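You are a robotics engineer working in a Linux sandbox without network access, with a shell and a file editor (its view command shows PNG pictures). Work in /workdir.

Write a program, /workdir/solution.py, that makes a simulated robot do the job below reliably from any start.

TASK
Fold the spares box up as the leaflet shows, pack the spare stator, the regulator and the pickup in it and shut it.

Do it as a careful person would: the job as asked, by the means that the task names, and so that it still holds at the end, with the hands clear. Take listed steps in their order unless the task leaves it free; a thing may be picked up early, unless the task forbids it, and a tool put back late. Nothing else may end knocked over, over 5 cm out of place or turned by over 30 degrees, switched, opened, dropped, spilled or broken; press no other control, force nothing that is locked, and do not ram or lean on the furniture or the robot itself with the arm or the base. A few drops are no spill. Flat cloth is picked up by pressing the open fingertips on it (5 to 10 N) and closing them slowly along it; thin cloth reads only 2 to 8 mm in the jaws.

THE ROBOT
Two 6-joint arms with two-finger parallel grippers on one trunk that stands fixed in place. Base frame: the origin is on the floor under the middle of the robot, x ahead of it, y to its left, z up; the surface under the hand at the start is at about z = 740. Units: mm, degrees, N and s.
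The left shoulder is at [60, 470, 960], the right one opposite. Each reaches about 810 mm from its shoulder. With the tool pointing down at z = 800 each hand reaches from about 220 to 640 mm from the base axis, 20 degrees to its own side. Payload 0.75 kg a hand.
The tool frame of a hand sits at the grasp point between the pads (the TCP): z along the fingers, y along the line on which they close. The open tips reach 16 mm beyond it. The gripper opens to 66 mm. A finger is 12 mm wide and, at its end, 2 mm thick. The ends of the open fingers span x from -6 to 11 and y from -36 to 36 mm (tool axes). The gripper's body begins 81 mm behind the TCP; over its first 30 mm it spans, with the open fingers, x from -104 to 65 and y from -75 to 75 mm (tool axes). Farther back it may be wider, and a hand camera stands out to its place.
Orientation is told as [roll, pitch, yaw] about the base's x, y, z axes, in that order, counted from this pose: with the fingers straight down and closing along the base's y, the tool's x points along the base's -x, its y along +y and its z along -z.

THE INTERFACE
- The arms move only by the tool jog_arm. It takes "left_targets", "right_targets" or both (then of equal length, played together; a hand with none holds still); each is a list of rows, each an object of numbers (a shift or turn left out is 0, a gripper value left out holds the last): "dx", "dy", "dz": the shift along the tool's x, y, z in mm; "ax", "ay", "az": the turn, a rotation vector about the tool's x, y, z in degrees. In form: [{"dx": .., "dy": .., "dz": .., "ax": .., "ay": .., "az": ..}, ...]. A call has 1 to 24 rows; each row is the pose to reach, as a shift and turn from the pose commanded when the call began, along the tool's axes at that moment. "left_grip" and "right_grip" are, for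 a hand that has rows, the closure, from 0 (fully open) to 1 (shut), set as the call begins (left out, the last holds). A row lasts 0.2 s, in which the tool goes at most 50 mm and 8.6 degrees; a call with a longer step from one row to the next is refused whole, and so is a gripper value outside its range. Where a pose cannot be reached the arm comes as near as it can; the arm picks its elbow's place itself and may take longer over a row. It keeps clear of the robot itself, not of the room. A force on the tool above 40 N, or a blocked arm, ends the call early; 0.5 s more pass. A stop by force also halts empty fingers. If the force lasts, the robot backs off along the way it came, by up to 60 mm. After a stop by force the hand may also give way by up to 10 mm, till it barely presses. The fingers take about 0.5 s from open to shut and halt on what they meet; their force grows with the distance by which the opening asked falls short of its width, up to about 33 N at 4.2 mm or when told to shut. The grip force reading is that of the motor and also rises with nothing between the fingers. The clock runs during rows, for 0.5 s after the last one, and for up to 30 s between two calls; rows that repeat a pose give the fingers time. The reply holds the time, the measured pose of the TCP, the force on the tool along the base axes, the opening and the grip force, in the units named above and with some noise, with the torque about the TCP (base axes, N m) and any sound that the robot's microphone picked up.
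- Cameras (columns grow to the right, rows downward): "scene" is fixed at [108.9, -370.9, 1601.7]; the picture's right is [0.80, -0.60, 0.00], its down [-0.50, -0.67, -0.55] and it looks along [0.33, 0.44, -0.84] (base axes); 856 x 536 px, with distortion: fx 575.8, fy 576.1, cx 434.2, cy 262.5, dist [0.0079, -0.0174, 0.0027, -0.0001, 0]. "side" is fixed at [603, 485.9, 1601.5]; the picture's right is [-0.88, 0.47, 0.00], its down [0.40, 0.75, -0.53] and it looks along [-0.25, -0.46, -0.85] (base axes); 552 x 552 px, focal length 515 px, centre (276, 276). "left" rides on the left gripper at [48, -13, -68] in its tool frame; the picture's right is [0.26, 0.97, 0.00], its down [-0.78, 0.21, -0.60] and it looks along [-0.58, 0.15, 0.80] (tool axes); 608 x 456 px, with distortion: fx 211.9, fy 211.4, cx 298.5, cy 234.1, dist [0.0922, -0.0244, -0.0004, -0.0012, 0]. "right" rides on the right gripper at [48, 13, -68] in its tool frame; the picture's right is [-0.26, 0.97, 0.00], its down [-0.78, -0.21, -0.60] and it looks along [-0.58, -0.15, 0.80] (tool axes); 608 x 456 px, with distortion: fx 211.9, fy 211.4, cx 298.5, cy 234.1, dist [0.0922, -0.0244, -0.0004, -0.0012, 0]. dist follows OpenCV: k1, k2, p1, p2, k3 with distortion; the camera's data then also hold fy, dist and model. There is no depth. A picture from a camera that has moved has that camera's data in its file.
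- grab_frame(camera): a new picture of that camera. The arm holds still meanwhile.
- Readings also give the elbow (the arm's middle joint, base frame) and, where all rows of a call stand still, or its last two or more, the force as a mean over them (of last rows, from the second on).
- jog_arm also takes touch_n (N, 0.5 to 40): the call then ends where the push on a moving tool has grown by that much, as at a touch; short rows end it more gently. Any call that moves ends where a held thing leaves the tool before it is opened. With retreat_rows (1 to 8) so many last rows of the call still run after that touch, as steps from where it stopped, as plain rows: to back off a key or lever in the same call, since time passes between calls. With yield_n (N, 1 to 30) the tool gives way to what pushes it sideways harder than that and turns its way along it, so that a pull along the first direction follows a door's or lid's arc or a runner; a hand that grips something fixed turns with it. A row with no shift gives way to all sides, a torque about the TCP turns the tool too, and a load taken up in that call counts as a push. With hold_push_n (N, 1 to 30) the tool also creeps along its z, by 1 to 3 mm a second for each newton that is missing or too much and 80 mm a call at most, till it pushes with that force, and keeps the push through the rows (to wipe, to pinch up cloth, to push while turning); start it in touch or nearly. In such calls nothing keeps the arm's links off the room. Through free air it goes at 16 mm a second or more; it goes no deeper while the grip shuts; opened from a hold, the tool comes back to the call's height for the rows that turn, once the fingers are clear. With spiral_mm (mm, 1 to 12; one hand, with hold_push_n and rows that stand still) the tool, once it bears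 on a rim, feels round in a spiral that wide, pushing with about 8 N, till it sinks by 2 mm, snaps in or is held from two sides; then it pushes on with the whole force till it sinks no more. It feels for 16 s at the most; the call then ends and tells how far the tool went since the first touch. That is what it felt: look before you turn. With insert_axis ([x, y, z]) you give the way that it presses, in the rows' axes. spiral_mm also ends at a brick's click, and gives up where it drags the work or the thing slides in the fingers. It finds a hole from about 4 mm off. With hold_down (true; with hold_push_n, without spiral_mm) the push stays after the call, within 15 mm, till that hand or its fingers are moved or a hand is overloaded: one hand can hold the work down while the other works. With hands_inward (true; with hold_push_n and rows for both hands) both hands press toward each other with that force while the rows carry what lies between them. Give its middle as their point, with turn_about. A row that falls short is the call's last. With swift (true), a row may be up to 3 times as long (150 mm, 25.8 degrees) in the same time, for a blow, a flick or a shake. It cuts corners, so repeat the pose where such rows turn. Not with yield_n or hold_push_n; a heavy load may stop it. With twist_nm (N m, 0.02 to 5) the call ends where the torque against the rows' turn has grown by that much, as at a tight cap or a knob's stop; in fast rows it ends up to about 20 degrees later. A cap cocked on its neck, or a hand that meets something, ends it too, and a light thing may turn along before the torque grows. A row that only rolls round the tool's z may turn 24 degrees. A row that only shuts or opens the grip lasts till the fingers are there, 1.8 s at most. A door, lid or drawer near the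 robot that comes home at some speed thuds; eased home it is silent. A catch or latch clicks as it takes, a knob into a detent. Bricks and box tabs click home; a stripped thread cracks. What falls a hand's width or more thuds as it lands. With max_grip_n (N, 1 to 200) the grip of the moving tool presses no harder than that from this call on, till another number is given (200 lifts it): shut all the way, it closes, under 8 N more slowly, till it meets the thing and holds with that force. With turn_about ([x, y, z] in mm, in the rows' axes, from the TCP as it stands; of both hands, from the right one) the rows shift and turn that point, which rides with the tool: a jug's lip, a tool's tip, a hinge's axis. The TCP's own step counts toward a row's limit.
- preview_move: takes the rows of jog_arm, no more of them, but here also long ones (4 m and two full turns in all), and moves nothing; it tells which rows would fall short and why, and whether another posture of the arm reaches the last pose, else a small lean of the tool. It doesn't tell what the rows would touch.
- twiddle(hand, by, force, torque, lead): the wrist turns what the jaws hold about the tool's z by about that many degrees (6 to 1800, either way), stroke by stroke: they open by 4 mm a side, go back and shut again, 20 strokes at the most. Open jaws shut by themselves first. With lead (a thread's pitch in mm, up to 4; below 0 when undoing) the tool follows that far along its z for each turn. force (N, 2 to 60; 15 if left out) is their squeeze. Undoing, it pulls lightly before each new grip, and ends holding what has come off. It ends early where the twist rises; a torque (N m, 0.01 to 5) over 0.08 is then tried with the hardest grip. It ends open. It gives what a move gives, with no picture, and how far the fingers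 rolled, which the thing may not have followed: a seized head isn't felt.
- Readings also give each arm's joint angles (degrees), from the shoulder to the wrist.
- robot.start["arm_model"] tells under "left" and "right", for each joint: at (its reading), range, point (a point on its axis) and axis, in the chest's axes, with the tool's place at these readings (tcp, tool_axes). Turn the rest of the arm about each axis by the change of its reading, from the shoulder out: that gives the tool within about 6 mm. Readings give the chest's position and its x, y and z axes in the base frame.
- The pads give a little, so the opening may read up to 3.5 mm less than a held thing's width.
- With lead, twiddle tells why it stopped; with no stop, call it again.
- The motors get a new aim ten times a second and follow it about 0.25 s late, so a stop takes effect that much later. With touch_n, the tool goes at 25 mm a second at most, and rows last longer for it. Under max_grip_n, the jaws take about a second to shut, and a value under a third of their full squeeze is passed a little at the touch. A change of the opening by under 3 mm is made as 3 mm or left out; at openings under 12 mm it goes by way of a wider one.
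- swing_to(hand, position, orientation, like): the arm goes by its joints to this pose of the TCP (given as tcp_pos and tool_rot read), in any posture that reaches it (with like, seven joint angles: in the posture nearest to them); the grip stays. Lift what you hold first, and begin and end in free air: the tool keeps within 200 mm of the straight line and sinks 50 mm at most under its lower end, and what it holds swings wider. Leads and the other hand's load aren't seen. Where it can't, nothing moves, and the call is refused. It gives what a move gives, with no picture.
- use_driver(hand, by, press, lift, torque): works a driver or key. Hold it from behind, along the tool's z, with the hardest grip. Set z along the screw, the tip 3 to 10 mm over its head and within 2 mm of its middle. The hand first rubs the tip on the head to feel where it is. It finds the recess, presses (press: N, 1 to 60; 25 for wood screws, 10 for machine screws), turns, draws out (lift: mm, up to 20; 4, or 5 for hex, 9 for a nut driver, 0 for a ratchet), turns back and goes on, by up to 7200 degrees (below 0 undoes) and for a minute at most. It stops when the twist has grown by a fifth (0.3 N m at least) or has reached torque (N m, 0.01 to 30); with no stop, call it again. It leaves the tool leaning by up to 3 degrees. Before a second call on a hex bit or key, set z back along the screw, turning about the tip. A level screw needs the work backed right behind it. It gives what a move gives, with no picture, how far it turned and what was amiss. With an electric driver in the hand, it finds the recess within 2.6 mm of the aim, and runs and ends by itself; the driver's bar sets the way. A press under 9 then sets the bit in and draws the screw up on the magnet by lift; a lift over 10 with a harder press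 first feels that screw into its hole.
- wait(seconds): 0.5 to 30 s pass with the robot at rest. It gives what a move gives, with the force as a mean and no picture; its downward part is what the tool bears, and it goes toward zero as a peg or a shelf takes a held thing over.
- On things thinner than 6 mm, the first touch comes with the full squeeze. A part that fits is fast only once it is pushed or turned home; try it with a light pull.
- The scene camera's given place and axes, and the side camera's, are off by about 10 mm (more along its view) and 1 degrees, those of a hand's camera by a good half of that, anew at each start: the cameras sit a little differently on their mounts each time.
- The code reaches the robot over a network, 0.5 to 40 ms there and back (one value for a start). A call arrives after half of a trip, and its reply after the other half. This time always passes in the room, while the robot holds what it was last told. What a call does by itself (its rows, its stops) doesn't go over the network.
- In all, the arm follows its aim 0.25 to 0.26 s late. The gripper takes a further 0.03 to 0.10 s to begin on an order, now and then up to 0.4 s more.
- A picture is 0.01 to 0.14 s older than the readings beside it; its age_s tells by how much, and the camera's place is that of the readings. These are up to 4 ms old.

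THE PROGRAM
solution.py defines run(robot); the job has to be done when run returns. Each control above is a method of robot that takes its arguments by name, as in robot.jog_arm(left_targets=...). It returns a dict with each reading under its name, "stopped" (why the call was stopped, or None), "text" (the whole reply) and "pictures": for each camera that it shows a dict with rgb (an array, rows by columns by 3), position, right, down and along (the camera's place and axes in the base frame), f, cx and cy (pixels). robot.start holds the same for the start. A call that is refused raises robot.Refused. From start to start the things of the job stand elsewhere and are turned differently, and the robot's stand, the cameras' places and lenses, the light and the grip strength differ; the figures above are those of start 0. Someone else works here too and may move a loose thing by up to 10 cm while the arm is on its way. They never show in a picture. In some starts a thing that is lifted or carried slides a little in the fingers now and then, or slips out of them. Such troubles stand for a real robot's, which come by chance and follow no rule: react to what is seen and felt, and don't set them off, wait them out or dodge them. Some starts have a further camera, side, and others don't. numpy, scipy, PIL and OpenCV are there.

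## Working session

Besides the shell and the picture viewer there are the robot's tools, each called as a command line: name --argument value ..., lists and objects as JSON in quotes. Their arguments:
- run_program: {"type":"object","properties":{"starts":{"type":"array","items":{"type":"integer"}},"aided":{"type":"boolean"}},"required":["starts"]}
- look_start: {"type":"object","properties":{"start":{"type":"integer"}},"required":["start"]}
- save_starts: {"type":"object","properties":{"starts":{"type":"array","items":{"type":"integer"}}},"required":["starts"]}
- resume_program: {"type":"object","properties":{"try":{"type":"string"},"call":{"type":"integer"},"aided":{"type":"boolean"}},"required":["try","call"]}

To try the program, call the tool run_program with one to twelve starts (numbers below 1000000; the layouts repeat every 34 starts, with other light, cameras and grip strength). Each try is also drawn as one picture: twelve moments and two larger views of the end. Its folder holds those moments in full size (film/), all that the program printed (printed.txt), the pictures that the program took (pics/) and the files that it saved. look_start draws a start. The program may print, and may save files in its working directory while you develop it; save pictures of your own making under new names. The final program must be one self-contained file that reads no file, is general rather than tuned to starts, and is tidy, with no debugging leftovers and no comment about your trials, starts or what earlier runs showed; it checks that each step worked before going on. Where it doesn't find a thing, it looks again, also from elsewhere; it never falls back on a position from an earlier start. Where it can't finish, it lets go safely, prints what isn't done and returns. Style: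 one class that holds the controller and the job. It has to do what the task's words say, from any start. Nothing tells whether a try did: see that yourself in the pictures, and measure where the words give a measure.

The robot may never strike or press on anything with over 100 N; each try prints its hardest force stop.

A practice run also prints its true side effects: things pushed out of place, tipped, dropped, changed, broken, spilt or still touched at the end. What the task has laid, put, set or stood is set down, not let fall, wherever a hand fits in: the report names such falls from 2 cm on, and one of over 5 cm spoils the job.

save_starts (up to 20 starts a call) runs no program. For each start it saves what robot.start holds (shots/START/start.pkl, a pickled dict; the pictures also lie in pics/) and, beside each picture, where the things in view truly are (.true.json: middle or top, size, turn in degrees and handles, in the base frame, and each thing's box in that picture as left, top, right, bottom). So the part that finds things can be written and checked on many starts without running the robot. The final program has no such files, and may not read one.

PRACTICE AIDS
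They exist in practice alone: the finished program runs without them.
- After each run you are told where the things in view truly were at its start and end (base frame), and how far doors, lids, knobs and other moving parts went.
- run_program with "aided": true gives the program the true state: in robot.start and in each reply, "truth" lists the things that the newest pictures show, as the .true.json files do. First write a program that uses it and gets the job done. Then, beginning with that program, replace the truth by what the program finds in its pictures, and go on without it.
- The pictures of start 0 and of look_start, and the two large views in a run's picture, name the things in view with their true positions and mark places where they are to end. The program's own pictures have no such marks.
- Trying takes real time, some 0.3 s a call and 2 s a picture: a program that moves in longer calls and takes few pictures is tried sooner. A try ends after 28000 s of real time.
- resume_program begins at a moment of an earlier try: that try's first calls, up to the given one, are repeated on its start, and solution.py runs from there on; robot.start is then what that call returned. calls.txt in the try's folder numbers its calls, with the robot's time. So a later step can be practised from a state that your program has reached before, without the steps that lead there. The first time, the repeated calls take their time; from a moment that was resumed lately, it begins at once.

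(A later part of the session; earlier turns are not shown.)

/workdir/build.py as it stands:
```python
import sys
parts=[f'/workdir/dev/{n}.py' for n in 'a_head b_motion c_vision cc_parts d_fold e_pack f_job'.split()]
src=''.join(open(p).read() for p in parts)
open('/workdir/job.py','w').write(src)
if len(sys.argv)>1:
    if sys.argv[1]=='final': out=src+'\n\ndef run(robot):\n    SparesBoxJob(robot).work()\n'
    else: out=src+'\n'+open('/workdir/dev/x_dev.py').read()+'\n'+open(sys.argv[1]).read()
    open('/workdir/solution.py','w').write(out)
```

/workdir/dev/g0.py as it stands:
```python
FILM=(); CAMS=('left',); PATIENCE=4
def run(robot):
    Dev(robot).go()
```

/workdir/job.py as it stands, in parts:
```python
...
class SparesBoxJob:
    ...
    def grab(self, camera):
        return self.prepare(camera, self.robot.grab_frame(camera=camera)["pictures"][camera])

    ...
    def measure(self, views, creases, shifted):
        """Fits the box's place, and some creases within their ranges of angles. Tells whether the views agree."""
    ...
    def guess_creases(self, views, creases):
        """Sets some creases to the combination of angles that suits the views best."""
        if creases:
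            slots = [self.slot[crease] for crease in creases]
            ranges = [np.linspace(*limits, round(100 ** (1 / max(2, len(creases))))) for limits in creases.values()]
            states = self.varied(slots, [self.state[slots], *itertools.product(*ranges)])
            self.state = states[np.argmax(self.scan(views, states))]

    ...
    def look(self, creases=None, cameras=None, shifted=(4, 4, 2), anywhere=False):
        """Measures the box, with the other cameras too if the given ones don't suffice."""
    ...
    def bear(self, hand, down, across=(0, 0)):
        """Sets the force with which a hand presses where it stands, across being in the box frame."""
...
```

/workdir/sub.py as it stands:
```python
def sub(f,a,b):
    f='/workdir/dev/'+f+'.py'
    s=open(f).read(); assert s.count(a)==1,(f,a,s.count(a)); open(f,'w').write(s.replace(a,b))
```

View /workdir/m.png

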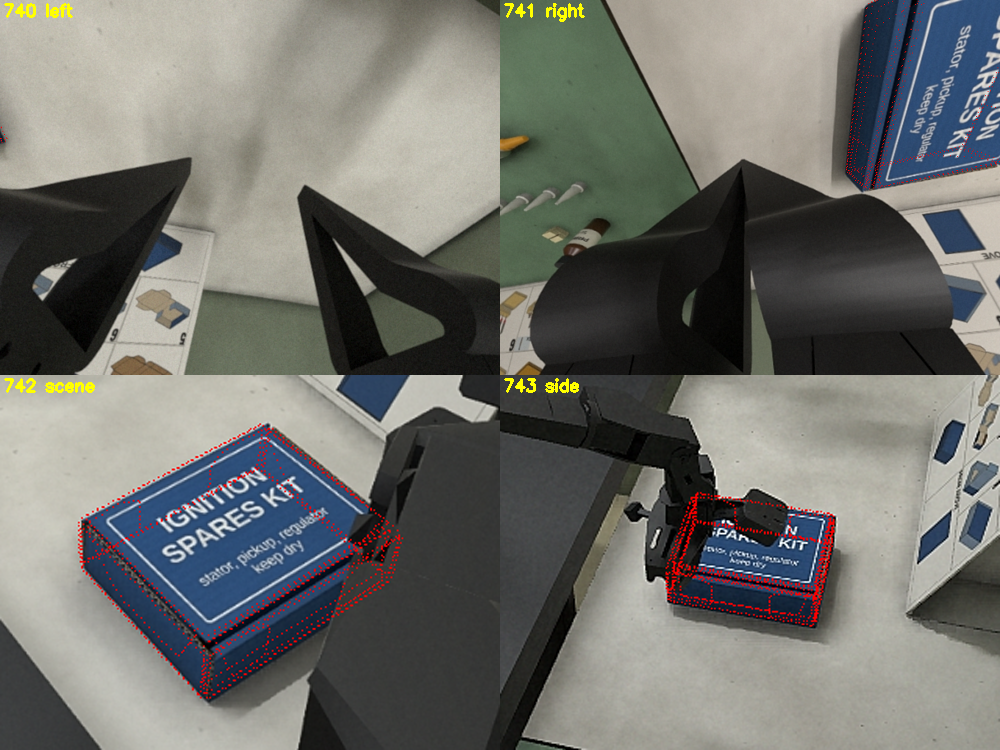

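```bash
cd /workdir; cat > /tmp/e.py <<'P'
from sub import sub
sub('f_job','''        self.guess_creases([self.grab(camera) for camera in (*self.HANDS, *self.fixed_cameras)], self.loose)
        self.look(self.loose, shifted=(10, 10, 5))
''','''        views = [self.grab(camera) for camera in (*self.HANDS, *self.fixed_cameras)]
        self.guess_creases(views, self.loose)
        self.measure(views, self.loose, (10, 10, 5))
''')
sub('f_job','''self.bear("right", 20, 3 * out)''','''self.bear("right", 18, 3 * out)''')
P
PYTHONPATH=. python3 /tmp/e.py; python3 build.py; for d in runs/0[678]*; do if grep -qE "left the tool|slipped" $d/printed.txt 2>/dev/null; then echo "$d: $(grep -E 'left the tool|slipped' $d/printed.txt | sed -E 's/Trying to ([^:]*):.*/\1/' | tr '\n' ';') $(grep -cE Trying $d/printed.txt) $(tail -1 $d/printed.txt | cut -c1-50)"; fi; done
```

```text
runs/062_start14: pack the regulator; 1 DONE 706
runs/063_start52: move the stator out of the way; 5 GAVE UP 11 enough 539
runs/083_start111: pack the regulator; 5 GAVE UP 17 pack the regulator 803
runs/083_start135: move the regulator out of the way; 1 DONE 853
runs/084_start204: pack the regulator; 1 The box is folded, packed and shut.
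runs/085_start234: pack the stator; 1 DONE 805
runs/087_start254: pack the regulator; 2 DONE 885
runs/087_start266: pack the stator; 1 DONE 920
```

```bash
cd /workdir; grep -E "^[0-9]+ (P|S|LETGO|=====|>>)|^>>" runs/083_start111/trace.txt | sed -n '/pack the regulator/,$p' | cut -c1-190 | head -20; n=$(grep -n "left the tool" runs/083_start111/trace.txt | head -1 | cut -d: -f1); sed -n "$((n-4)),$((n))p" runs/083_start111/trace.txt | cut -c1-170; ls runs/083_start111/film | tail -4
```

```text
670 ===== 17 pack the regulator ('regulator',) 924.4 42:20
676 P regulator 0.81 [ 419. -268.] err -11,6,-1 tilt 0
>> Trying to pack the regulator: the jaws missed the regulator.
681 LETGO None
694 P regulator 0.22 [ 456. -300.] err -20,37,167 tilt 0
>> Trying to pack the regulator: the regulator isn't where it was.
694 LETGO None
712 S regulator 0.86 [ 472. -343.] err -4,-6,-1 tilt 0 | pickup 0.84 [ 281. -271.] err -2,-3,-1 tilt 0 | stator 0.41 [ 197. -113.] err -151,-30,-14 tilt 0
718 P regulator 0.81 [ 471. -343.] err -5,-6,-1 tilt 0
>> Trying to pack the regulator: stopped in row 11 (right hand): the held thing left the tool; the commanded pose is now the measured one.
728 LETGO None
746 S pickup 0.84 [ 281. -271.] err -2,-3,-1 tilt 0 | regulator 0.40 [ 442. -110.] err 6,18,1 tilt 59 | stator 0.29 [ 210. -220.] err -138,-137,15 tilt 0
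754 S pickup 0.84 [ 281. -271.] err -2,-3,-1 tilt 0 | regulator 0.54 [530. -12.] err 94,116,5 tilt 59 | stator 0.32 [184. -53.] err -164,30,21 tilt 0
766 S pickup 0.89 [ 279. -273.] err -4,-5,-5 tilt 0 | regulator 0.54 [530. -12.] err 94,116,5 tilt 59 | stator 0.38 [ 394. -154.] err 46,-71,-16 tilt 0
>> Trying to pack the regulator: not all parts are to be seen.
766 LETGO None
783 S pickup 0.85 [ 281. -271.] err -2,-3,-1 tilt 0 | stator 0.43 [ 198. -118.] err -150,-35,2 tilt 0 | regulator 0.39 [ 442. -110.] err 6,18,1 tilt 59
791 S pickup 0.85 [ 281. -271.] err -2,-3,-1 tilt 0 | regulator 0.53 [530. -14.] err 94,114,5 tilt 59 | stator 0.43 [ 198. -118.] err -150,-35,2 tilt 0
803 S pickup 0.90 [ 279. -273.] err -4,-5,-3 tilt 0 | regulator 0.54 [274. -88.] err -162,40,-179 tilt 59 | stator 0.43 [ 198. -118.] err -150,-35,2 tilt 0
>> Trying to pack the regulator: not all parts are to be seen.
718 P regulator 0.81 [ 471. -343.] err -5,-6,-1 tilt 0
722    pick:1343<pack:1411 r tip [  77.  -257.9    5.9] miss [-0.4 -0.   0.1] F [-1. -2.  2.] w 65.9
724    pack:1417<attempt:1673 r tip [  78.2 -256.5   48.6] miss [-1.5 -1.4  1.5] F [-0.  1. -4.] w 55.1
727 L pack:1420<attempt:1673  2 152 0.5 [389.3 -86.4   1. ] [391.0, -84.0] 1.0 
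728    # ['stopped in row 11 (right hand): the held thing left the tool; the commanded pose is now the measured one']
08_888s.png
09_1010s.png
10_1090s.png
11_1242s.png
```

```bash
cd /workdir; python3 build.py dev/g0.py; python3 -c "import solution"
```

```text
(no output)
```

run_program --starts '[241,244,247,249,251,252,256,261,265,267,271,273]' --aided true

```text
start 241: the program ran to its end; ended at 1174 s after 808 calls; force stops 0; side effects: none; picture: runs/088_start241/film.png
truly, at the start (base frame, mm): spares box middle [406.0, 130.0, 741.0], turned 35.0 degrees; spare stator middle [509.0, -146.0, 753.0], turned -3.0 degrees; spares box inside top [405.0, 131.0, 743.0], turned 35.0 degrees; regulator middle [347.0, -235.0, 751.0], turned -127.0 degrees; pickup middle [326.0, -104.0, 750.0], turned 15.0 degrees; spares box left side middle [306.0, 60.0, 741.0], turned to 0.0 degrees (shut 90.0, open 0.0); spares box left back ear middle [248.0, 144.0, 741.0], turned to 0.0 degrees (shut 90.0, open 0.0); spares box back wall middle [348.0, 214.0, 741.0], turned to -0.0 degrees (shut 90.0, open 0.0); spares box left front ear middle [364.0, -24.0, 741.0], turned to -0.0 degrees (shut 90.0, open 0.0); spares box front wall middle [464.0, 46.0, 741.0], turned to -0.0 degrees (shut 90.0, open 0.0); spares box left lid wing middle [199.0, 233.0, 741.0], turned to 0.0 degrees (shut 90.0, open 0.0); spares box lid middle [293.0, 294.0, 741.0], turned to -0.0 degrees (shut 90.0, open 0.0); spares box wall top middle [481.0, 22.0, 741.0], turned to -0.0 degrees (shut 90.0, open 0.0); spares box right side middle [507.0, 199.0, 741.0], turned to 0.0 degrees (shut 90.0, open 0.0); spares box right back ear middle [449.0, 283.0, 741.0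], turned to 0.0 degrees (shut 90.0, open 0.0); spares box inner wall middle [497.0, -2.0, 741.0], turned to -0.0 degrees (shut 90.0, open 0.0)
truly, at the end (base frame, mm): spares box middle [386.0, -91.0, 741.0], turned 1.0 degrees; spares box inside top [386.0, -89.0, 743.0], turned 1.0 degrees; spares box wall top middle [388.0, -164.0, 793.0], turned to 80.1 degrees (shut 90.0, open 0.0); spares box front wall middle [388.0, -167.0, 767.0], turned to 89.5 degrees (shut 90.0, open 0.0); spares box lid flap middle [388.0, -156.0, 775.0], turned to 88.5 degrees (shut 90.0, open 0.0); spares box inner wall middle [388.0, -160.0, 769.0], turned to 98.9 degrees (shut 90.0, open 0.0); spares box lid middle [386.0, -83.0, 794.0], turned to 91.0 degrees (shut 90.0, open 0.0); spares box left lid wing middle [294.0, -89.0, 775.0], turned to 89.0 degrees (shut 90.0, open 0.0); spares box left side middle [290.0, -93.0, 767.0], turned to 89.8 degrees (shut 90.0, open 0.0); spares box right lid wing middle [478.0, -85.0, 775.0], turned to 89.3 degrees (shut 90.0, open 0.0); spares box right side middle [483.0, -88.0, 767.0], turned to 89.7 degrees (shut 90.0, open 0.0); spares box back wall middle [384.0, -13.0, 767.0], turned to 87.4 degrees (shut 90.0, open 0.0); nozzle cap middle [376.0, -604.0, 757.0], turned 93.0 degrees; nozzle cap middle [310.0, -604.0, 757.0], turned 90.0 degrees; nozzle middle [460.0, -595.0, 764.0], turned 90.0 degrees; nozzle middle [460.0, -645.0, 764.0], turned 90.0 degrees
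truly, parts that move: spares box left side turns from 90 (shut) to 0 (open) degrees: 0 at the start, 0 to 161.9 on the way, 89.8 at the end; spares box left back ear turns from 90 (shut) to 0 (open) degrees: 0 at the start, -78.9 to 164.1 on the way, 89.4 at the end; spares box back wall turns from 90 (shut) to 0 (open) degrees: -0 at the start, -3.1 to 90.5 on the way, 87.4 at the end; spares box left front ear turns from 90 (shut) to 0 (open) degrees: -0 at the start, -78.9 to 163.8 on the way, 89.6 at the end; spares box front wall turns from 90 (shut) to 0 (open) degrees: -0 at the start, -2.8 to 90.6 on the way, 89.5 at the end; spares box left lid wing turns from 90 (shut) to 0 (open) degrees: 0 at the start, 0 to 172 on the way, 89 at the end; spares box lid turns from 90 (shut) to 0 (open) degrees: -0 at the start, -0.3 to 92.2 on the way, 91 at the end; spares box wall top turns from 90 (shut) to 0 (open) degrees: -0 at the start, -0.6 to 98.5 on the way, 80.1 at the end
Trying to pack the regulator: stopped in row 4 (right hand): the held thing left the tool; the commanded pose is now the measured one.
DONE 808

start 244: the program ran to its end; ended at 140 s after 89 calls; force stops 0; side effects: none; picture: runs/088_start244/film.png
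truly, at the start (base frame, mm): spares box middle [326.0, 153.0, 741.0], turned -13.0 degrees; spare stator middle [498.0, -229.0, 753.0], turned 180.0 degrees; spares box inside top [327.0, 155.0, 743.0], turned -13.0 degrees; regulator middle [518.0, -107.0, 751.0], turned -11.0 degrees; pickup middle [288.0, -97.0, 750.0], turned -65.0 degrees; spares box back wall middle [349.0, 253.0, 741.0], turned to -0.0 degrees (shut 90.0, open 0.0); spares box right back ear middle [468.0, 226.0, 741.0], turned to 0.0 degrees (shut 90.0, open 0.0); spares box right side middle [446.0, 126.0, 741.0], turned to 0.0 degrees (shut 90.0, open 0.0); spares box inner wall middle [291.0, -2.0, 741.0], turned to -0.0 degrees (shut 90.0, open 0.0); spares box lid middle [371.0, 348.0, 741.0], turned to 0.0 degrees (shut 90.0, open 0.0); spares box right front ear middle [423.0, 26.0, 741.0], turned to -0.0 degrees (shut 90.0, open 0.0); spares box left back ear middle [230.0, 280.0, 741.0], turned to 0.0 degrees (shut 90.0, open 0.0); spares box wall top middle [297.0, 26.0, 741.0], turned to -0.0 degrees (shut 90.0, open 0.0); spares box right lid wing middle [480.0, 326.0, 741.0], turned to 0.0 degrees (shut 90.0, open 0.0); spares box left side middle [207.0, 181.0, 741.0], turned to 0.0 degrees (shut 90.0, open 0.0); spares box front wall middle [304.0, 54.0, 741.0], turned to -0.0 degrees (shut 90.0, open 0.0)
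truly, at the end (base frame, mm): spares box middle [326.0, 153.0, 741.0], turned -13.0 degrees; spare stator middle [419.0, -262.0, 753.0], turned -179.0 degrees; spares box inside top [327.0, 155.0, 743.0], turned -13.0 degrees; regulator middle [577.0, -136.0, 751.0], turned -11.0 degrees; pickup middle [288.0, -97.0, 750.0], turned -65.0 degrees; spares box lid middle [371.0, 348.0, 741.0], turned to 0.0 degrees (shut 90.0, open 0.0); spares box right front ear middle [423.0, 26.0, 741.0], turned to -0.0 degrees (shut 90.0, open 0.0); spares box back wall middle [349.0, 253.0, 741.0], turned to -0.0 degrees (shut 90.0, open 0.0); spares box left lid wing middle [263.0, 376.0, 741.0], turned to 0.0 degrees (shut 90.0, open 0.0); spares box left back ear middle [230.0, 280.0, 741.0], turned to 0.0 degrees (shut 90.0, open 0.0); spares box right lid wing middle [480.0, 326.0, 741.0], turned to 0.0 degrees (shut 90.0, open 0.0); spares box lid flap middle [391.0, 438.0, 741.0], turned to 0.0 degrees (shut 90.0, open 0.0); spares box right back ear middle [468.0, 226.0, 741.0], turned to 0.0 degrees (shut 90.0, open 0.0); spares box right side middle [446.0, 126.0, 741.0], turned to 0.0 degrees (shut 90.0, open 0.0); spares box left side middle [207.0, 181.0, 741.0], turned to 0.0 degrees (shut 90.0, open 0.0); spares box inner wall middle [291.0, -2.0, 741.0], turned to -0.0 degrees (shut 90.0, open 0.0)
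truly, parts that move: spares box back wall turns from 90 (shut) to 0 (open) degrees: -0 at the start, -0 to -0 on the way, -0 at the end; spares box right back ear turns from 90 (shut) to 0 (open) degrees: 0 at the start, 0 to 0 on the way, 0 at the end; spares box right side turns from 90 (shut) to 0 (open) degrees: 0 at the start, 0 to 0 on the way, 0 at the end; spares box inner wall turns from 90 (shut) to 0 (open) degrees: -0 at the start, -0 to -0 on the way, -0 at the end; spares box lid turns from 90 (shut) to 0 (open) degrees: 0 at the start, 0 to 0 on the way, 0 at the end; spares box right front ear turns from 90 (shut) to 0 (open) degrees: -0 at the start, -0 to -0 on the way, -0 at the end; spares box left back ear turns from 90 (shut) to 0 (open) degrees: 0 at the start, 0 to 0 on the way, 0 at the end; spares box wall top turns from 90 (shut) to 0 (open) degrees: -0 at the start, -0 to -0 on the way, -0 at the end
Trying to move the regulator out of the way: the fingers don't get round the regulator.
Trying to move the regulator out of the way: the right arm can't reach [ 534. -115.  851.].
Trying to move the regulator out of the way: the right arm can't reach [ 535. -115.  851.].
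Trying to move the regulator out of the way: the right arm can't reach [ 535. -115.  852.].
Trying to move the regulator out of the way: the right arm can't reach [ 535. -115.  852.].
GAVE UP 3 move the regulator out of the way 89

start 247: the program ran to its end; ended at 1093 s after 770 calls; force stops 1, the hardest at 40 N; side effects: none; picture: runs/088_start247/film.png
truly, at the start (base frame, mm): spares box middle [437.0, 87.0, 741.0], turned -6.0 degrees; spare stator middle [597.0, -216.0, 753.0], turned -112.0 degrees; spares box inside top [437.0, 88.0, 743.0], turned -6.0 degrees; regulator middle [446.0, -191.0, 751.0], turned -145.0 degrees; pickup middle [283.0, -268.0, 750.0], turned -61.0 degrees; spares box left side middle [315.0, 99.0, 741.0], turned to 0.0 degrees (shut 90.0, open 0.0); spares box left front ear middle [305.0, -3.0, 741.0], turned to -0.0 degrees (shut 90.0, open 0.0); spares box left back ear middle [326.0, 200.0, 741.0], turned to 0.0 degrees (shut 90.0, open 0.0); spares box front wall middle [426.0, -15.0, 741.0], turned to -0.0 degrees (shut 90.0, open 0.0); spares box wall top middle [423.0, -44.0, 741.0], turned to -0.0 degrees (shut 90.0, open 0.0); spares box back wall middle [447.0, 188.0, 741.0], turned to -0.0 degrees (shut 90.0, open 0.0); spares box inner wall middle [420.0, -72.0, 741.0], turned to -0.0 degrees (shut 90.0, open 0.0); spares box right side middle [558.0, 74.0, 741.0], turned to 0.0 degrees (shut 90.0, open 0.0); spares box left lid wing middle [347.0, 299.0, 741.0], turned to 0.0 degrees (shut 90.0, open 0.0); spares box right front ear middle [548.0, -28.0, 741.0], turned to -0.0 degrees (shut 90.0, open 0.0); spares box lid middle [457.0, 285.0, 741.0], turned to 0.0 degrees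 (shut 90.0, open 0.0)
truly, at the end (base frame, mm): spares box middle [389.0, -76.0, 741.0], turned 2.0 degrees; spares box inside top [389.0, -75.0, 743.0], turned 2.0 degrees; spares box wall top middle [392.0, -150.0, 793.0], turned to 80.0 degrees (shut 90.0, open 0.0); spares box front wall middle [392.0, -153.0, 767.0], turned to 89.5 degrees (shut 90.0, open 0.0); spares box inner wall middle [392.0, -146.0, 769.0], turned to 99.0 degrees (shut 90.0, open 0.0); spares box lid flap middle [392.0, -142.0, 772.0], turned to 87.3 degrees (shut 90.0, open 0.0); spares box lid middle [389.0, -69.0, 793.0], turned to 92.4 degrees (shut 90.0, open 0.0); spares box left lid wing middle [297.0, -76.0, 773.0], turned to 89.1 degrees (shut 90.0, open 0.0); spares box left side middle [293.0, -81.0, 767.0], turned to 89.6 degrees (shut 90.0, open 0.0); spares box right lid wing middle [481.0, -69.0, 773.0], turned to 90.1 degrees (shut 90.0, open 0.0); spares box right side middle [486.0, -72.0, 767.0], turned to 89.9 degrees (shut 90.0, open 0.0); spares box back wall middle [386.0, 1.0, 767.0], turned to 87.5 degrees (shut 90.0, open 0.0); leaflet middle [705.0, 152.0, 873.0], turned -88.0 degrees; nozzle cap middle [376.0, -654.0, 757.0], turned 93.0 degrees; nozzle cap middle [310.0, -654.0, 757.0], turned 90.0 degrees; nozzle middle [460.0, -645.0, 764.0], turned 90.0 degrees
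truly, parts that move: spares box left side turns from 90 (shut) to 0 (open) degrees: 0 at the start, 0 to 160.8 on the way, 89.6 at the end; spares box left front ear turns from 90 (shut) to 0 (open) degrees: -0 at the start, -77.4 to 163.6 on the way, 89.6 at the end; spares box left back ear turns from 90 (shut) to 0 (open) degrees: 0 at the start, -77.4 to 163.6 on the way, 89.4 at the end; spares box front wall turns from 90 (shut) to 0 (open) degrees: -0 at the start, -3.5 to 90.6 on the way, 89.5 at the end; spares box wall top turns from 90 (shut) to 0 (open) degrees: -0 at the start, -0.4 to 98.5 on the way, 80 at the end; spares box back wall turns from 90 (shut) to 0 (open) degrees: -0 at the start, -4.9 to 90.5 on the way, 87.5 at the end; spares box inner wall turns from 90 (shut) to 0 (open) degrees: -0 at the start, -0 to 106.9 on the way, 99 at the end; spares box right side turns from 90 (shut) to 0 (open) degrees: 0 at the start, 0 to 161.4 on the way, 89.9 at the end
Trying to raise the near side: stopped in row 3 (right hand): the force on the tool passed its limit at 40 N (the readings are from after the stop); the commanded pose is now the measured one.
DONE 770

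start 249: the program ran to its end; ended at 481 s after 205 calls; force stops 0; side effects: none; picture: runs/088_start249/film.png
truly, at the start (base frame, mm): spares box middle [296.0, 103.0, 741.0], turned 24.0 degrees; spare stator middle [420.0, -254.0, 753.0], turned 58.0 degrees; spares box inside top [295.0, 105.0, 743.0], turned 24.0 degrees; regulator middle [300.0, -158.0, 751.0], turned -111.0 degrees; pickup middle [383.0, -144.0, 750.0], turned 157.0 degrees; spares box inner wall middle [361.0, -42.0, 741.0], turned to -0.0 degrees (shut 90.0, open 0.0); spares box wall top middle [349.0, -16.0, 741.0], turned to -0.0 degrees (shut 90.0, open 0.0); spares box front wall middle [337.0, 10.0, 741.0], turned to -0.0 degrees (shut 90.0, open 0.0); spares box left side middle [184.0, 53.0, 741.0], turned to 0.0 degrees (shut 90.0, open 0.0); spares box left front ear middle [226.0, -40.0, 741.0], turned to -0.0 degrees (shut 90.0, open 0.0); spares box back wall middle [254.0, 197.0, 741.0], turned to -0.0 degrees (shut 90.0, open 0.0); spares box right side middle [407.0, 153.0, 741.0], turned to 0.0 degrees (shut 90.0, open 0.0); spares box right front ear middle [449.0, 60.0, 741.0], turned to -0.0 degrees (shut 90.0, open 0.0); spares box left back ear middle [143.0, 146.0, 741.0], turned to 0.0 degrees (shut 90.0, open 0.0); spares box right back ear middle [365.0, 246.0, 741.0], turned to 0.0 degrees (shut 90.0, open 0.0); spares box lid middle [214.0, 285.0, 741.0], turned to -0.0 degrees (shut 90.0, open 0.0)
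truly, at the end (base frame, mm): spares box middle [296.0, 103.0, 741.0], turned 24.0 degrees; spare stator middle [420.0, -254.0, 753.0], turned 58.0 degrees; spares box inside top [295.0, 105.0, 743.0], turned 24.0 degrees; regulator middle [235.0, -139.0, 751.0], turned -108.0 degrees; pickup middle [383.0, -144.0, 750.0], turned 157.0 degrees; spares box right back ear middle [365.0, 246.0, 741.0], turned to 0.0 degrees (shut 90.0, open 0.0); spares box right lid wing middle [314.0, 334.0, 741.0], turned to 0.0 degrees (shut 90.0, open 0.0); spares box lid middle [214.0, 285.0, 741.0], turned to -0.0 degrees (shut 90.0, open 0.0); spares box back wall middle [254.0, 197.0, 741.0], turned to -0.0 degrees (shut 90.0, open 0.0); spares box right side middle [407.0, 153.0, 741.0], turned to 0.0 degrees (shut 90.0, open 0.0); spares box lid flap middle [176.0, 369.0, 741.0], turned to 0.0 degrees (shut 90.0, open 0.0); spares box right front ear middle [449.0, 60.0, 741.0], turned to -0.0 degrees (shut 90.0, open 0.0); leaflet middle [612.0, 139.0, 873.0], turned -87.0 degrees; spares box left back ear middle [143.0, 146.0, 741.0], turned to 0.0 degrees (shut 90.0, open 0.0); spares box inner wall middle [361.0, -42.0, 741.0], turned to -0.0 degrees (shut 90.0, open 0.0); spares box front wall middle [337.0, 10.0, 741.0], turned to -0.0 degrees (shut 90.0, open 0.0)
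truly, parts that move: spares box inner wall turns from 90 (shut) to 0 (open) degrees: -0 at the start, -0 to -0 on the way, -0 at the end; spares box wall top turns from 90 (shut) to 0 (open) degrees: -0 at the start, -0 to -0 on the way, -0 at the end; spares box front wall turns from 90 (shut) to 0 (open) degrees: -0 at the start, -0 to -0 on the way, -0 at the end; spares box left side turns from 90 (shut) to 0 (open) degrees: 0 at the start, 0 to 0 on the way, 0 at the end; spares box left front ear turns from 90 (shut) to 0 (open) degrees: -0 at the start, -0 to -0 on the way, -0 at the end; spares box back wall turns from 90 (shut) to 0 (open) degrees: -0 at the start, -0 to -0 on the way, -0 at the end; spares box right side turns from 90 (shut) to 0 (open) degrees: 0 at the start, 0 to 0 on the way, 0 at the end; spares box right front ear turns from 90 (shut) to 0 (open) degrees: -0 at the start, -0 to -0 on the way, -0 at the end
Trying to move the regulator out of the way: the regulator isn't where it was.
Trying to move the regulator out of the way: not all parts are to be seen.
Trying to move the regulator out of the way: not all parts are to be seen.
Trying to move the regulator out of the way: not all parts are to be seen.
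Trying to move the regulator out of the way: the regulator is out of reach.
GAVE UP 3 move the regulator out of the way 205

start 251: the program ran to its end; ended at 1073 s after 776 calls; force stops 0; side effects: none; picture: runs/088_start251/film.png
truly, at the start (base frame, mm): spares box middle [401.0, 110.0, 741.0], turned 35.0 degrees; spare stator middle [472.0, -313.0, 753.0], turned -17.0 degrees; spares box inside top [400.0, 111.0, 743.0], turned 35.0 degrees; regulator middle [333.0, -311.0, 751.0], turned -40.0 degrees; pickup middle [303.0, -138.0, 750.0], turned -131.0 degrees; spares box left back ear middle [243.0, 124.0, 741.0], turned to 0.0 degrees (shut 90.0, open 0.0); spares box left side middle [301.0, 40.0, 741.0], turned to 0.0 degrees (shut 90.0, open 0.0); spares box back wall middle [343.0, 194.0, 741.0], turned to -0.0 degrees (shut 90.0, open 0.0); spares box left lid wing middle [194.0, 212.0, 741.0], turned to 0.0 degrees (shut 90.0, open 0.0); spares box left front ear middle [360.0, -44.0, 741.0], turned to -0.0 degrees (shut 90.0, open 0.0); spares box lid middle [288.0, 273.0, 741.0], turned to -0.0 degrees (shut 90.0, open 0.0); spares box front wall middle [460.0, 26.0, 741.0], turned to -0.0 degrees (shut 90.0, open 0.0); spares box wall top middle [476.0, 2.0, 741.0], turned to -0.0 degrees (shut 90.0, open 0.0); spares box right back ear middle [443.0, 263.0, 741.0], turned to 0.0 degrees (shut 90.0, open 0.0); spares box right side middle [502.0, 179.0, 741.0], turned to 0.0 degrees (shut 90.0, open 0.0); spares box inner wall middle [492.0, -21.0, 741.0], turned to -0.0 degrees (shut 90.0, open 0.0)
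truly, at the end (base frame, mm): spares box middle [392.0, -82.0, 741.0], turned 1.0 degrees; spares box inside top [392.0, -80.0, 743.0], turned 1.0 degrees; spares box wall top middle [394.0, -155.0, 793.0], turned to 80.1 degrees (shut 90.0, open 0.0); spares box front wall middle [394.0, -159.0, 767.0], turned to 89.5 degrees (shut 90.0, open 0.0); spares box inner wall middle [394.0, -151.0, 769.0], turned to 99.0 degrees (shut 90.0, open 0.0); spares box lid flap middle [394.0, -147.0, 771.0], turned to 87.2 degrees (shut 90.0, open 0.0); spares box lid middle [392.0, -75.0, 792.0], turned to 92.5 degrees (shut 90.0, open 0.0); spares box left lid wing middle [300.0, -80.0, 773.0], turned to 88.6 degrees (shut 90.0, open 0.0); spares box left side middle [296.0, -84.0, 767.0], turned to 89.9 degrees (shut 90.0, open 0.0); spares box right lid wing middle [484.0, -76.0, 773.0], turned to 89.0 degrees (shut 90.0, open 0.0); spares box right side middle [489.0, -79.0, 767.0], turned to 89.8 degrees (shut 90.0, open 0.0); spares box back wall middle [390.0, -4.0, 767.0], turned to 87.5 degrees (shut 90.0, open 0.0); leaflet middle [696.0, 163.0, 873.0], turned -90.0 degrees; nozzle middle [410.0, -645.0, 764.0], turned 90.0 degrees; nozzle cap middle [326.0, -654.0, 757.0], turned 93.0 degrees; primer bottle middle [495.0, -675.0, 785.0], turned -90.0 degrees
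truly, parts that move: spares box left back ear turns from 90 (shut) to 0 (open) degrees: 0 at the start, -78.9 to 163.1 on the way, 89.5 at the end; spares box left side turns from 90 (shut) to 0 (open) degrees: 0 at the start, 0 to 161.8 on the way, 89.9 at the end; spares box back wall turns from 90 (shut) to 0 (open) degrees: -0 at the start, -4.6 to 90.5 on the way, 87.5 at the end; spares box left lid wing turns from 90 (shut) to 0 (open) degrees: 0 at the start, 0 to 172 on the way, 88.6 at the end; spares box left front ear turns from 90 (shut) to 0 (open) degrees: -0 at the start, -78.9 to 164.5 on the way, 89.6 at the end; spares box lid turns from 90 (shut) to 0 (open) degrees: -0 at the start, -0.3 to 92.6 on the way, 92.5 at the end; spares box front wall turns from 90 (shut) to 0 (open) degrees: -0 at the start, -2.5 to 90.5 on the way, 89.5 at the end; spares box wall top turns from 90 (shut) to 0 (open) degrees: -0 at the start, -0.5 to 98.4 on the way, 80.1 at the end
DONE 776

start 252: the program ran to its end; ended at 1029 s after 748 calls; force stops 0; side effects: none; picture: runs/088_start252/film.png
truly, at the start (base frame, mm): spares box middle [341.0, 89.0, 741.0], turned -22.0 degrees; spare stator middle [427.0, -413.0, 753.0], turned 21.0 degrees; spares box inside top [342.0, 91.0, 743.0], turned -22.0 degrees; regulator middle [297.0, -277.0, 751.0], turned -41.0 degrees; pickup middle [496.0, -215.0, 750.0], turned -120.0 degrees; spares box front wall middle [304.0, -6.0, 741.0], turned to -0.0 degrees (shut 90.0, open 0.0); spares box wall top middle [293.0, -33.0, 741.0], turned to -0.0 degrees (shut 90.0, open 0.0); spares box back wall middle [379.0, 184.0, 741.0], turned to -0.0 degrees (shut 90.0, open 0.0); spares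 box right side middle [455.0, 45.0, 741.0], turned to 0.0 degrees (shut 90.0, open 0.0); spares box left side middle [228.0, 134.0, 741.0], turned to 0.0 degrees (shut 90.0, open 0.0); spares box inner wall middle [283.0, -59.0, 741.0], turned to -0.0 degrees (shut 90.0, open 0.0); spares box right front ear middle [417.0, -51.0, 741.0], turned to -0.0 degrees (shut 90.0, open 0.0); spares box left front ear middle [190.0, 39.0, 741.0], turned to -0.0 degrees (shut 90.0, open 0.0); spares box right back ear middle [492.0, 139.0, 741.0], turned to 0.0 degrees (shut 90.0, open 0.0); spares box left back ear middle [265.0, 229.0, 741.0], turned to 0.0 degrees (shut 90.0, open 0.0); spares box lid middle [414.0, 275.0, 741.0], turned to 0.0 degrees (shut 90.0, open 0.0)
truly, at the end (base frame, mm): spares box middle [385.0, -89.0, 741.0], turned 1.0 degrees; spares box inside top [385.0, -88.0, 743.0], turned 1.0 degrees; spares box wall top middle [386.0, -163.0, 793.0], turned to 80.6 degrees (shut 90.0, open 0.0); spares box front wall middle [386.0, -166.0, 767.0], turned to 89.5 degrees (shut 90.0, open 0.0); spares box lid flap middle [386.0, -155.0, 772.0], turned to 87.6 degrees (shut 90.0, open 0.0); spares box inner wall middle [386.0, -159.0, 769.0], turned to 98.5 degrees (shut 90.0, open 0.0); spares box lid middle [385.0, -82.0, 793.0], turned to 92.1 degrees (shut 90.0, open 0.0); spares box left lid wing middle [293.0, -87.0, 774.0], turned to 89.2 degrees (shut 90.0, open 0.0); spares box left side middle [288.0, -91.0, 767.0], turned to 89.6 degrees (shut 90.0, open 0.0); spares box right lid wing middle [477.0, -84.0, 774.0], turned to 89.0 degrees (shut 90.0, open 0.0); spares box right side middle [482.0, -88.0, 767.0], turned to 89.6 degrees (shut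 90.0, open 0.0); spares box back wall middle [384.0, -12.0, 767.0], turned to 87.5 degrees (shut 90.0, open 0.0); leaflet middle [670.0, 46.0, 873.0], turned -93.0 degrees; nozzle middle [360.0, -695.0, 764.0], turned 90.0 degrees
truly, parts that move: spares box front wall turns from 90 (shut) to 0 (open) degrees: -0 at the start, -2.8 to 90.6 on the way, 89.5 at the end; spares box wall top turns from 90 (shut) to 0 (open) degrees: -0 at the start, -0.6 to 98.4 on the way, 80.6 at the end; spares box back wall turns from 90 (shut) to 0 (open) degrees: -0 at the start, -1.9 to 90.5 on the way, 87.5 at the end; spares box right side turns from 90 (shut) to 0 (open) degrees: 0 at the start, 0 to 161.1 on the way, 89.6 at the end; spares box left side turns from 90 (shut) to 0 (open) degrees: 0 at the start, 0 to 161.9 on the way, 89.6 at the end; spares box inner wall turns from 90 (shut) to 0 (open) degrees: -0 at the start, -0 to 106.4 on the way, 98.5 at the end; spares box right front ear turns from 90 (shut) to 0 (open) degrees: -0 at the start, -78.4 to 164 on the way, 89.6 at the end; spares box left front ear turns from 90 (shut) to 0 (open) degrees: -0 at the start, -78.9 to 161.8 on the way, 89.6 at the end
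DONE 748

start 256: the program ran to its end; ended at 1160 s after 808 calls; force stops 1, the hardest at 40 N; side effects: none; picture: runs/088_start256/film.png
truly, at the start (base frame, mm): spares box middle [335.0, 206.0, 741.0], turned 10.0 degrees; spare stator middle [503.0, -89.0, 753.0], turned 176.0 degrees; spares box inside top [335.0, 208.0, 743.0], turned 10.0 degrees; regulator middle [291.0, -180.0, 751.0], turned 9.0 degrees; pickup middle [439.0, 3.0, 750.0], turned 49.0 degrees; spares box inner wall middle [361.0, 49.0, 741.0], turned to -0.0 degrees (shut 90.0, open 0.0); spares box wall top middle [357.0, 77.0, 741.0], turned to -0.0 degrees (shut 90.0, open 0.0); spares box front wall middle [352.0, 105.0, 741.0], turned to -0.0 degrees (shut 90.0, open 0.0); spares box back wall middle [318.0, 307.0, 741.0], turned to -0.0 degrees (shut 90.0, open 0.0); spares box left front ear middle [231.0, 85.0, 741.0], turned to -0.0 degrees (shut 90.0, open 0.0); spares box right side middle [455.0, 226.0, 741.0], turned to 0.0 degrees (shut 90.0, open 0.0); spares box right back ear middle [438.0, 327.0, 741.0], turned to 0.0 degrees (shut 90.0, open 0.0); spares box left side middle [214.0, 186.0, 741.0], turned to 0.0 degrees (shut 90.0, open 0.0); spares box left back ear middle [198.0, 286.0, 741.0], turned to 0.0 degrees (shut 90.0, open 0.0); spares box lid middle [302.0, 403.0, 741.0], turned to 0.0 degrees (shut 90.0, open 0.0); spares box right front ear middle [472.0, 125.0, 741.0], turned to -0.0 degrees (shut 90.0, open 0.0)
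truly, at the end (base frame, mm): spares box middle [388.0, -78.0, 741.0], turned 1.0 degrees; spares box inside top [388.0, -77.0, 743.0], turned 1.0 degrees; spares box wall top middle [389.0, -152.0, 793.0], turned to 79.6 degrees (shut 90.0, open 0.0); spares box front wall middle [389.0, -155.0, 767.0], turned to 89.5 degrees (shut 90.0, open 0.0); spares box inner wall middle [389.0, -148.0, 769.0], turned to 99.5 degrees (shut 90.0, open 0.0); spares box lid flap middle [389.0, -144.0, 772.0], turned to 87.4 degrees (shut 90.0, open 0.0); spares box lid middle [388.0, -71.0, 793.0], turned to 92.3 degrees (shut 90.0, open 0.0); spares box left lid wing middle [295.0, -76.0, 773.0], turned to 89.1 degrees (shut 90.0, open 0.0); spares box left side middle [291.0, -80.0, 767.0], turned to 90.0 degrees (shut 90.0, open 0.0); spares box right lid wing middle [480.0, -72.0, 773.0], turned to 89.8 degrees (shut 90.0, open 0.0); spares box right side middle [484.0, -76.0, 767.0], turned to 89.9 degrees (shut 90.0, open 0.0); nozzle middle [410.0, -545.0, 764.0], turned 90.0 degrees; nozzle cap middle [326.0, -554.0, 757.0], turned 93.0 degrees; nozzle cap middle [260.0, -554.0, 757.0], turned 90.0 degrees; spares box back wall middle [386.0, -1.0, 767.0], turned to 87.5 degrees (shut 90.0, open 0.0); primer bottle middle [495.0, -575.0, 785.0], turned -90.0 degrees
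truly, parts that move: spares box inner wall turns from 90 (shut) to 0 (open) degrees: -0 at the start, -0 to 109.8 on the way, 99.5 at the end; spares box wall top turns from 90 (shut) to 0 (open) degrees: -0 at the start, -0.5 to 98.4 on the way, 79.6 at the end; spares box front wall turns from 90 (shut) to 0 (open) degrees: -0 at the start, -4 to 90.6 on the way, 89.5 at the end; spares box back wall turns from 90 (shut) to 0 (open) degrees: -0 at the start, -4.6 to 90.5 on the way, 87.5 at the end; spares box left front ear turns from 90 (shut) to 0 (open) degrees: -0 at the start, -78.9 to 163.9 on the way, 89.6 at the end; spares box right side turns from 90 (shut) to 0 (open) degrees: 0 at the start, 0 to 161.2 on the way, 89.9 at the end; spares box right back ear turns from 90 (shut) to 0 (open) degrees: 0 at the start, -78.7 to 164.2 on the way, 89.5 at the end; spares box left side turns from 90 (shut) to 0 (open) degrees: 0 at the start, 0 to 161.6 on the way, 90 at the end
Trying to move the pickup out of the way: stopped in row 1 (right hand): the force on the tool passed its limit at 40 N (the readings are from after the stop); the commanded pose is now the measured one.
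DONE 808

start 261: the program ran to its end; ended at 1107 s after 790 calls; force stops 1, the hardest at 44 N; side effects: none; picture: runs/088_start261/film.png
truly, at the start (base frame, mm): spares box middle [430.0, 122.0, 741.0], turned 3.0 degrees; spare stator middle [599.0, -248.0, 753.0], turned 130.0 degrees; spares box inside top [430.0, 123.0, 743.0], turned 3.0 degrees; regulator middle [348.0, -217.0, 751.0], turned -84.0 degrees; pickup middle [399.0, -141.0, 750.0], turned -99.0 degrees; spares box left side middle [308.0, 116.0, 741.0], turned to 0.0 degrees (shut 90.0, open 0.0); spares box inner wall middle [437.0, -38.0, 741.0], turned to -0.0 degrees (shut 90.0, open 0.0); spares box left front ear middle [313.0, 13.0, 741.0], turned to -0.0 degrees (shut 90.0, open 0.0); spares box left back ear middle [303.0, 218.0, 741.0], turned to 0.0 degrees (shut 90.0, open 0.0); spares box wall top middle [436.0, -9.0, 741.0], turned to -0.0 degrees (shut 90.0, open 0.0); spares box front wall middle [434.0, 19.0, 741.0], turned to -0.0 degrees (shut 90.0, open 0.0); spares box back wall middle [425.0, 224.0, 741.0], turned to -0.0 degrees (shut 90.0, open 0.0); spares box left lid wing middle [309.0, 319.0, 741.0], turned to 0.0 degrees (shut 90.0, open 0.0); spares box right front ear middle [556.0, 25.0, 741.0], turned to -0.0 degrees (shut 90.0, open 0.0); spares box lid middle [420.0, 321.0, 741.0], turned to 0.0 degrees (shut 90.0, open 0.0); spares box right side middle [552.0, 127.0, 741.0], turned to 0.0 degrees (shut 90.0, open 0.0)
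truly, at the end (base frame, mm): spares box middle [392.0, -93.0, 741.0], turned -1.0 degrees; spares box inside top [392.0, -92.0, 743.0], turned -1.0 degrees; spares box wall top middle [392.0, -167.0, 793.0], turned to 81.3 degrees (shut 90.0, open 0.0); spares box front wall middle [391.0, -170.0, 767.0], turned to 89.5 degrees (shut 90.0, open 0.0); spares box lid flap middle [392.0, -159.0, 773.0], turned to 87.9 degrees (shut 90.0, open 0.0); spares box inner wall middle [392.0, -163.0, 768.0], turned to 97.8 degrees (shut 90.0, open 0.0); spares box lid middle [392.0, -86.0, 794.0], turned to 91.7 degrees (shut 90.0, open 0.0); spares box left lid wing middle [302.0, -89.0, 774.0], turned to 94.9 degrees (shut 90.0, open 0.0); spares box left side middle [296.0, -92.0, 767.0], turned to 89.9 degrees (shut 90.0, open 0.0); spares box right lid wing middle [484.0, -90.0, 774.0], turned to 89.6 degrees (shut 90.0, open 0.0); spares box right side middle [489.0, -94.0, 767.0], turned to 89.7 degrees (shut 90.0, open 0.0); spares box back wall middle [393.0, -16.0, 767.0], turned to 87.5 degrees (shut 90.0, open 0.0); nozzle cap middle [376.0, -604.0, 757.0], turned 93.0 degrees; nozzle cap middle [310.0, -604.0, 757.0], turned 90.0 degrees; nozzle middle [460.0, -595.0, 764.0], turned 90.0 degrees; nozzle middle [460.0, -645.0, 764.0], turned 90.0 degrees
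truly, parts that move: spares box left side turns from 90 (shut) to 0 (open) degrees: 0 at the start, 0 to 161.9 on the way, 89.9 at the end; spares box inner wall turns from 90 (shut) to 0 (open) degrees: -0 at the start, -0 to 109.2 on the way, 97.8 at the end; spares box left front ear turns from 90 (shut) to 0 (open) degrees: -0 at the start, -78.8 to 163.4 on the way, 89.6 at the end; spares box left back ear turns from 90 (shut) to 0 (open) degrees: 0 at the start, -78.9 to 163.4 on the way, 89.4 at the end; spares box wall top turns from 90 (shut) to 0 (open) degrees: -0 at the start, -0.6 to 98.4 on the way, 81.3 at the end; spares box front wall turns from 90 (shut) to 0 (open) degrees: -0 at the start, -2.7 to 90.6 on the way, 89.5 at the end; spares box back wall turns from 90 (shut) to 0 (open) degrees: -0 at the start, -4.5 to 90.5 on the way, 87.5 at the end; spares box left lid wing turns from 90 (shut) to 0 (open) degrees: 0 at the start, 0 to 172 on the way, 94.9 at the end
Trying to raise the back wall: stopped in row 6 (left hand): the force on the tool passed its limit at 44 N (the readings are from after the stop); the commanded pose is now the measured one.
DONE 790

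start 265: the program ran to its end; ended at 1022 s after 736 calls; force stops 0; side effects: none; picture: runs/088_start265/film.png
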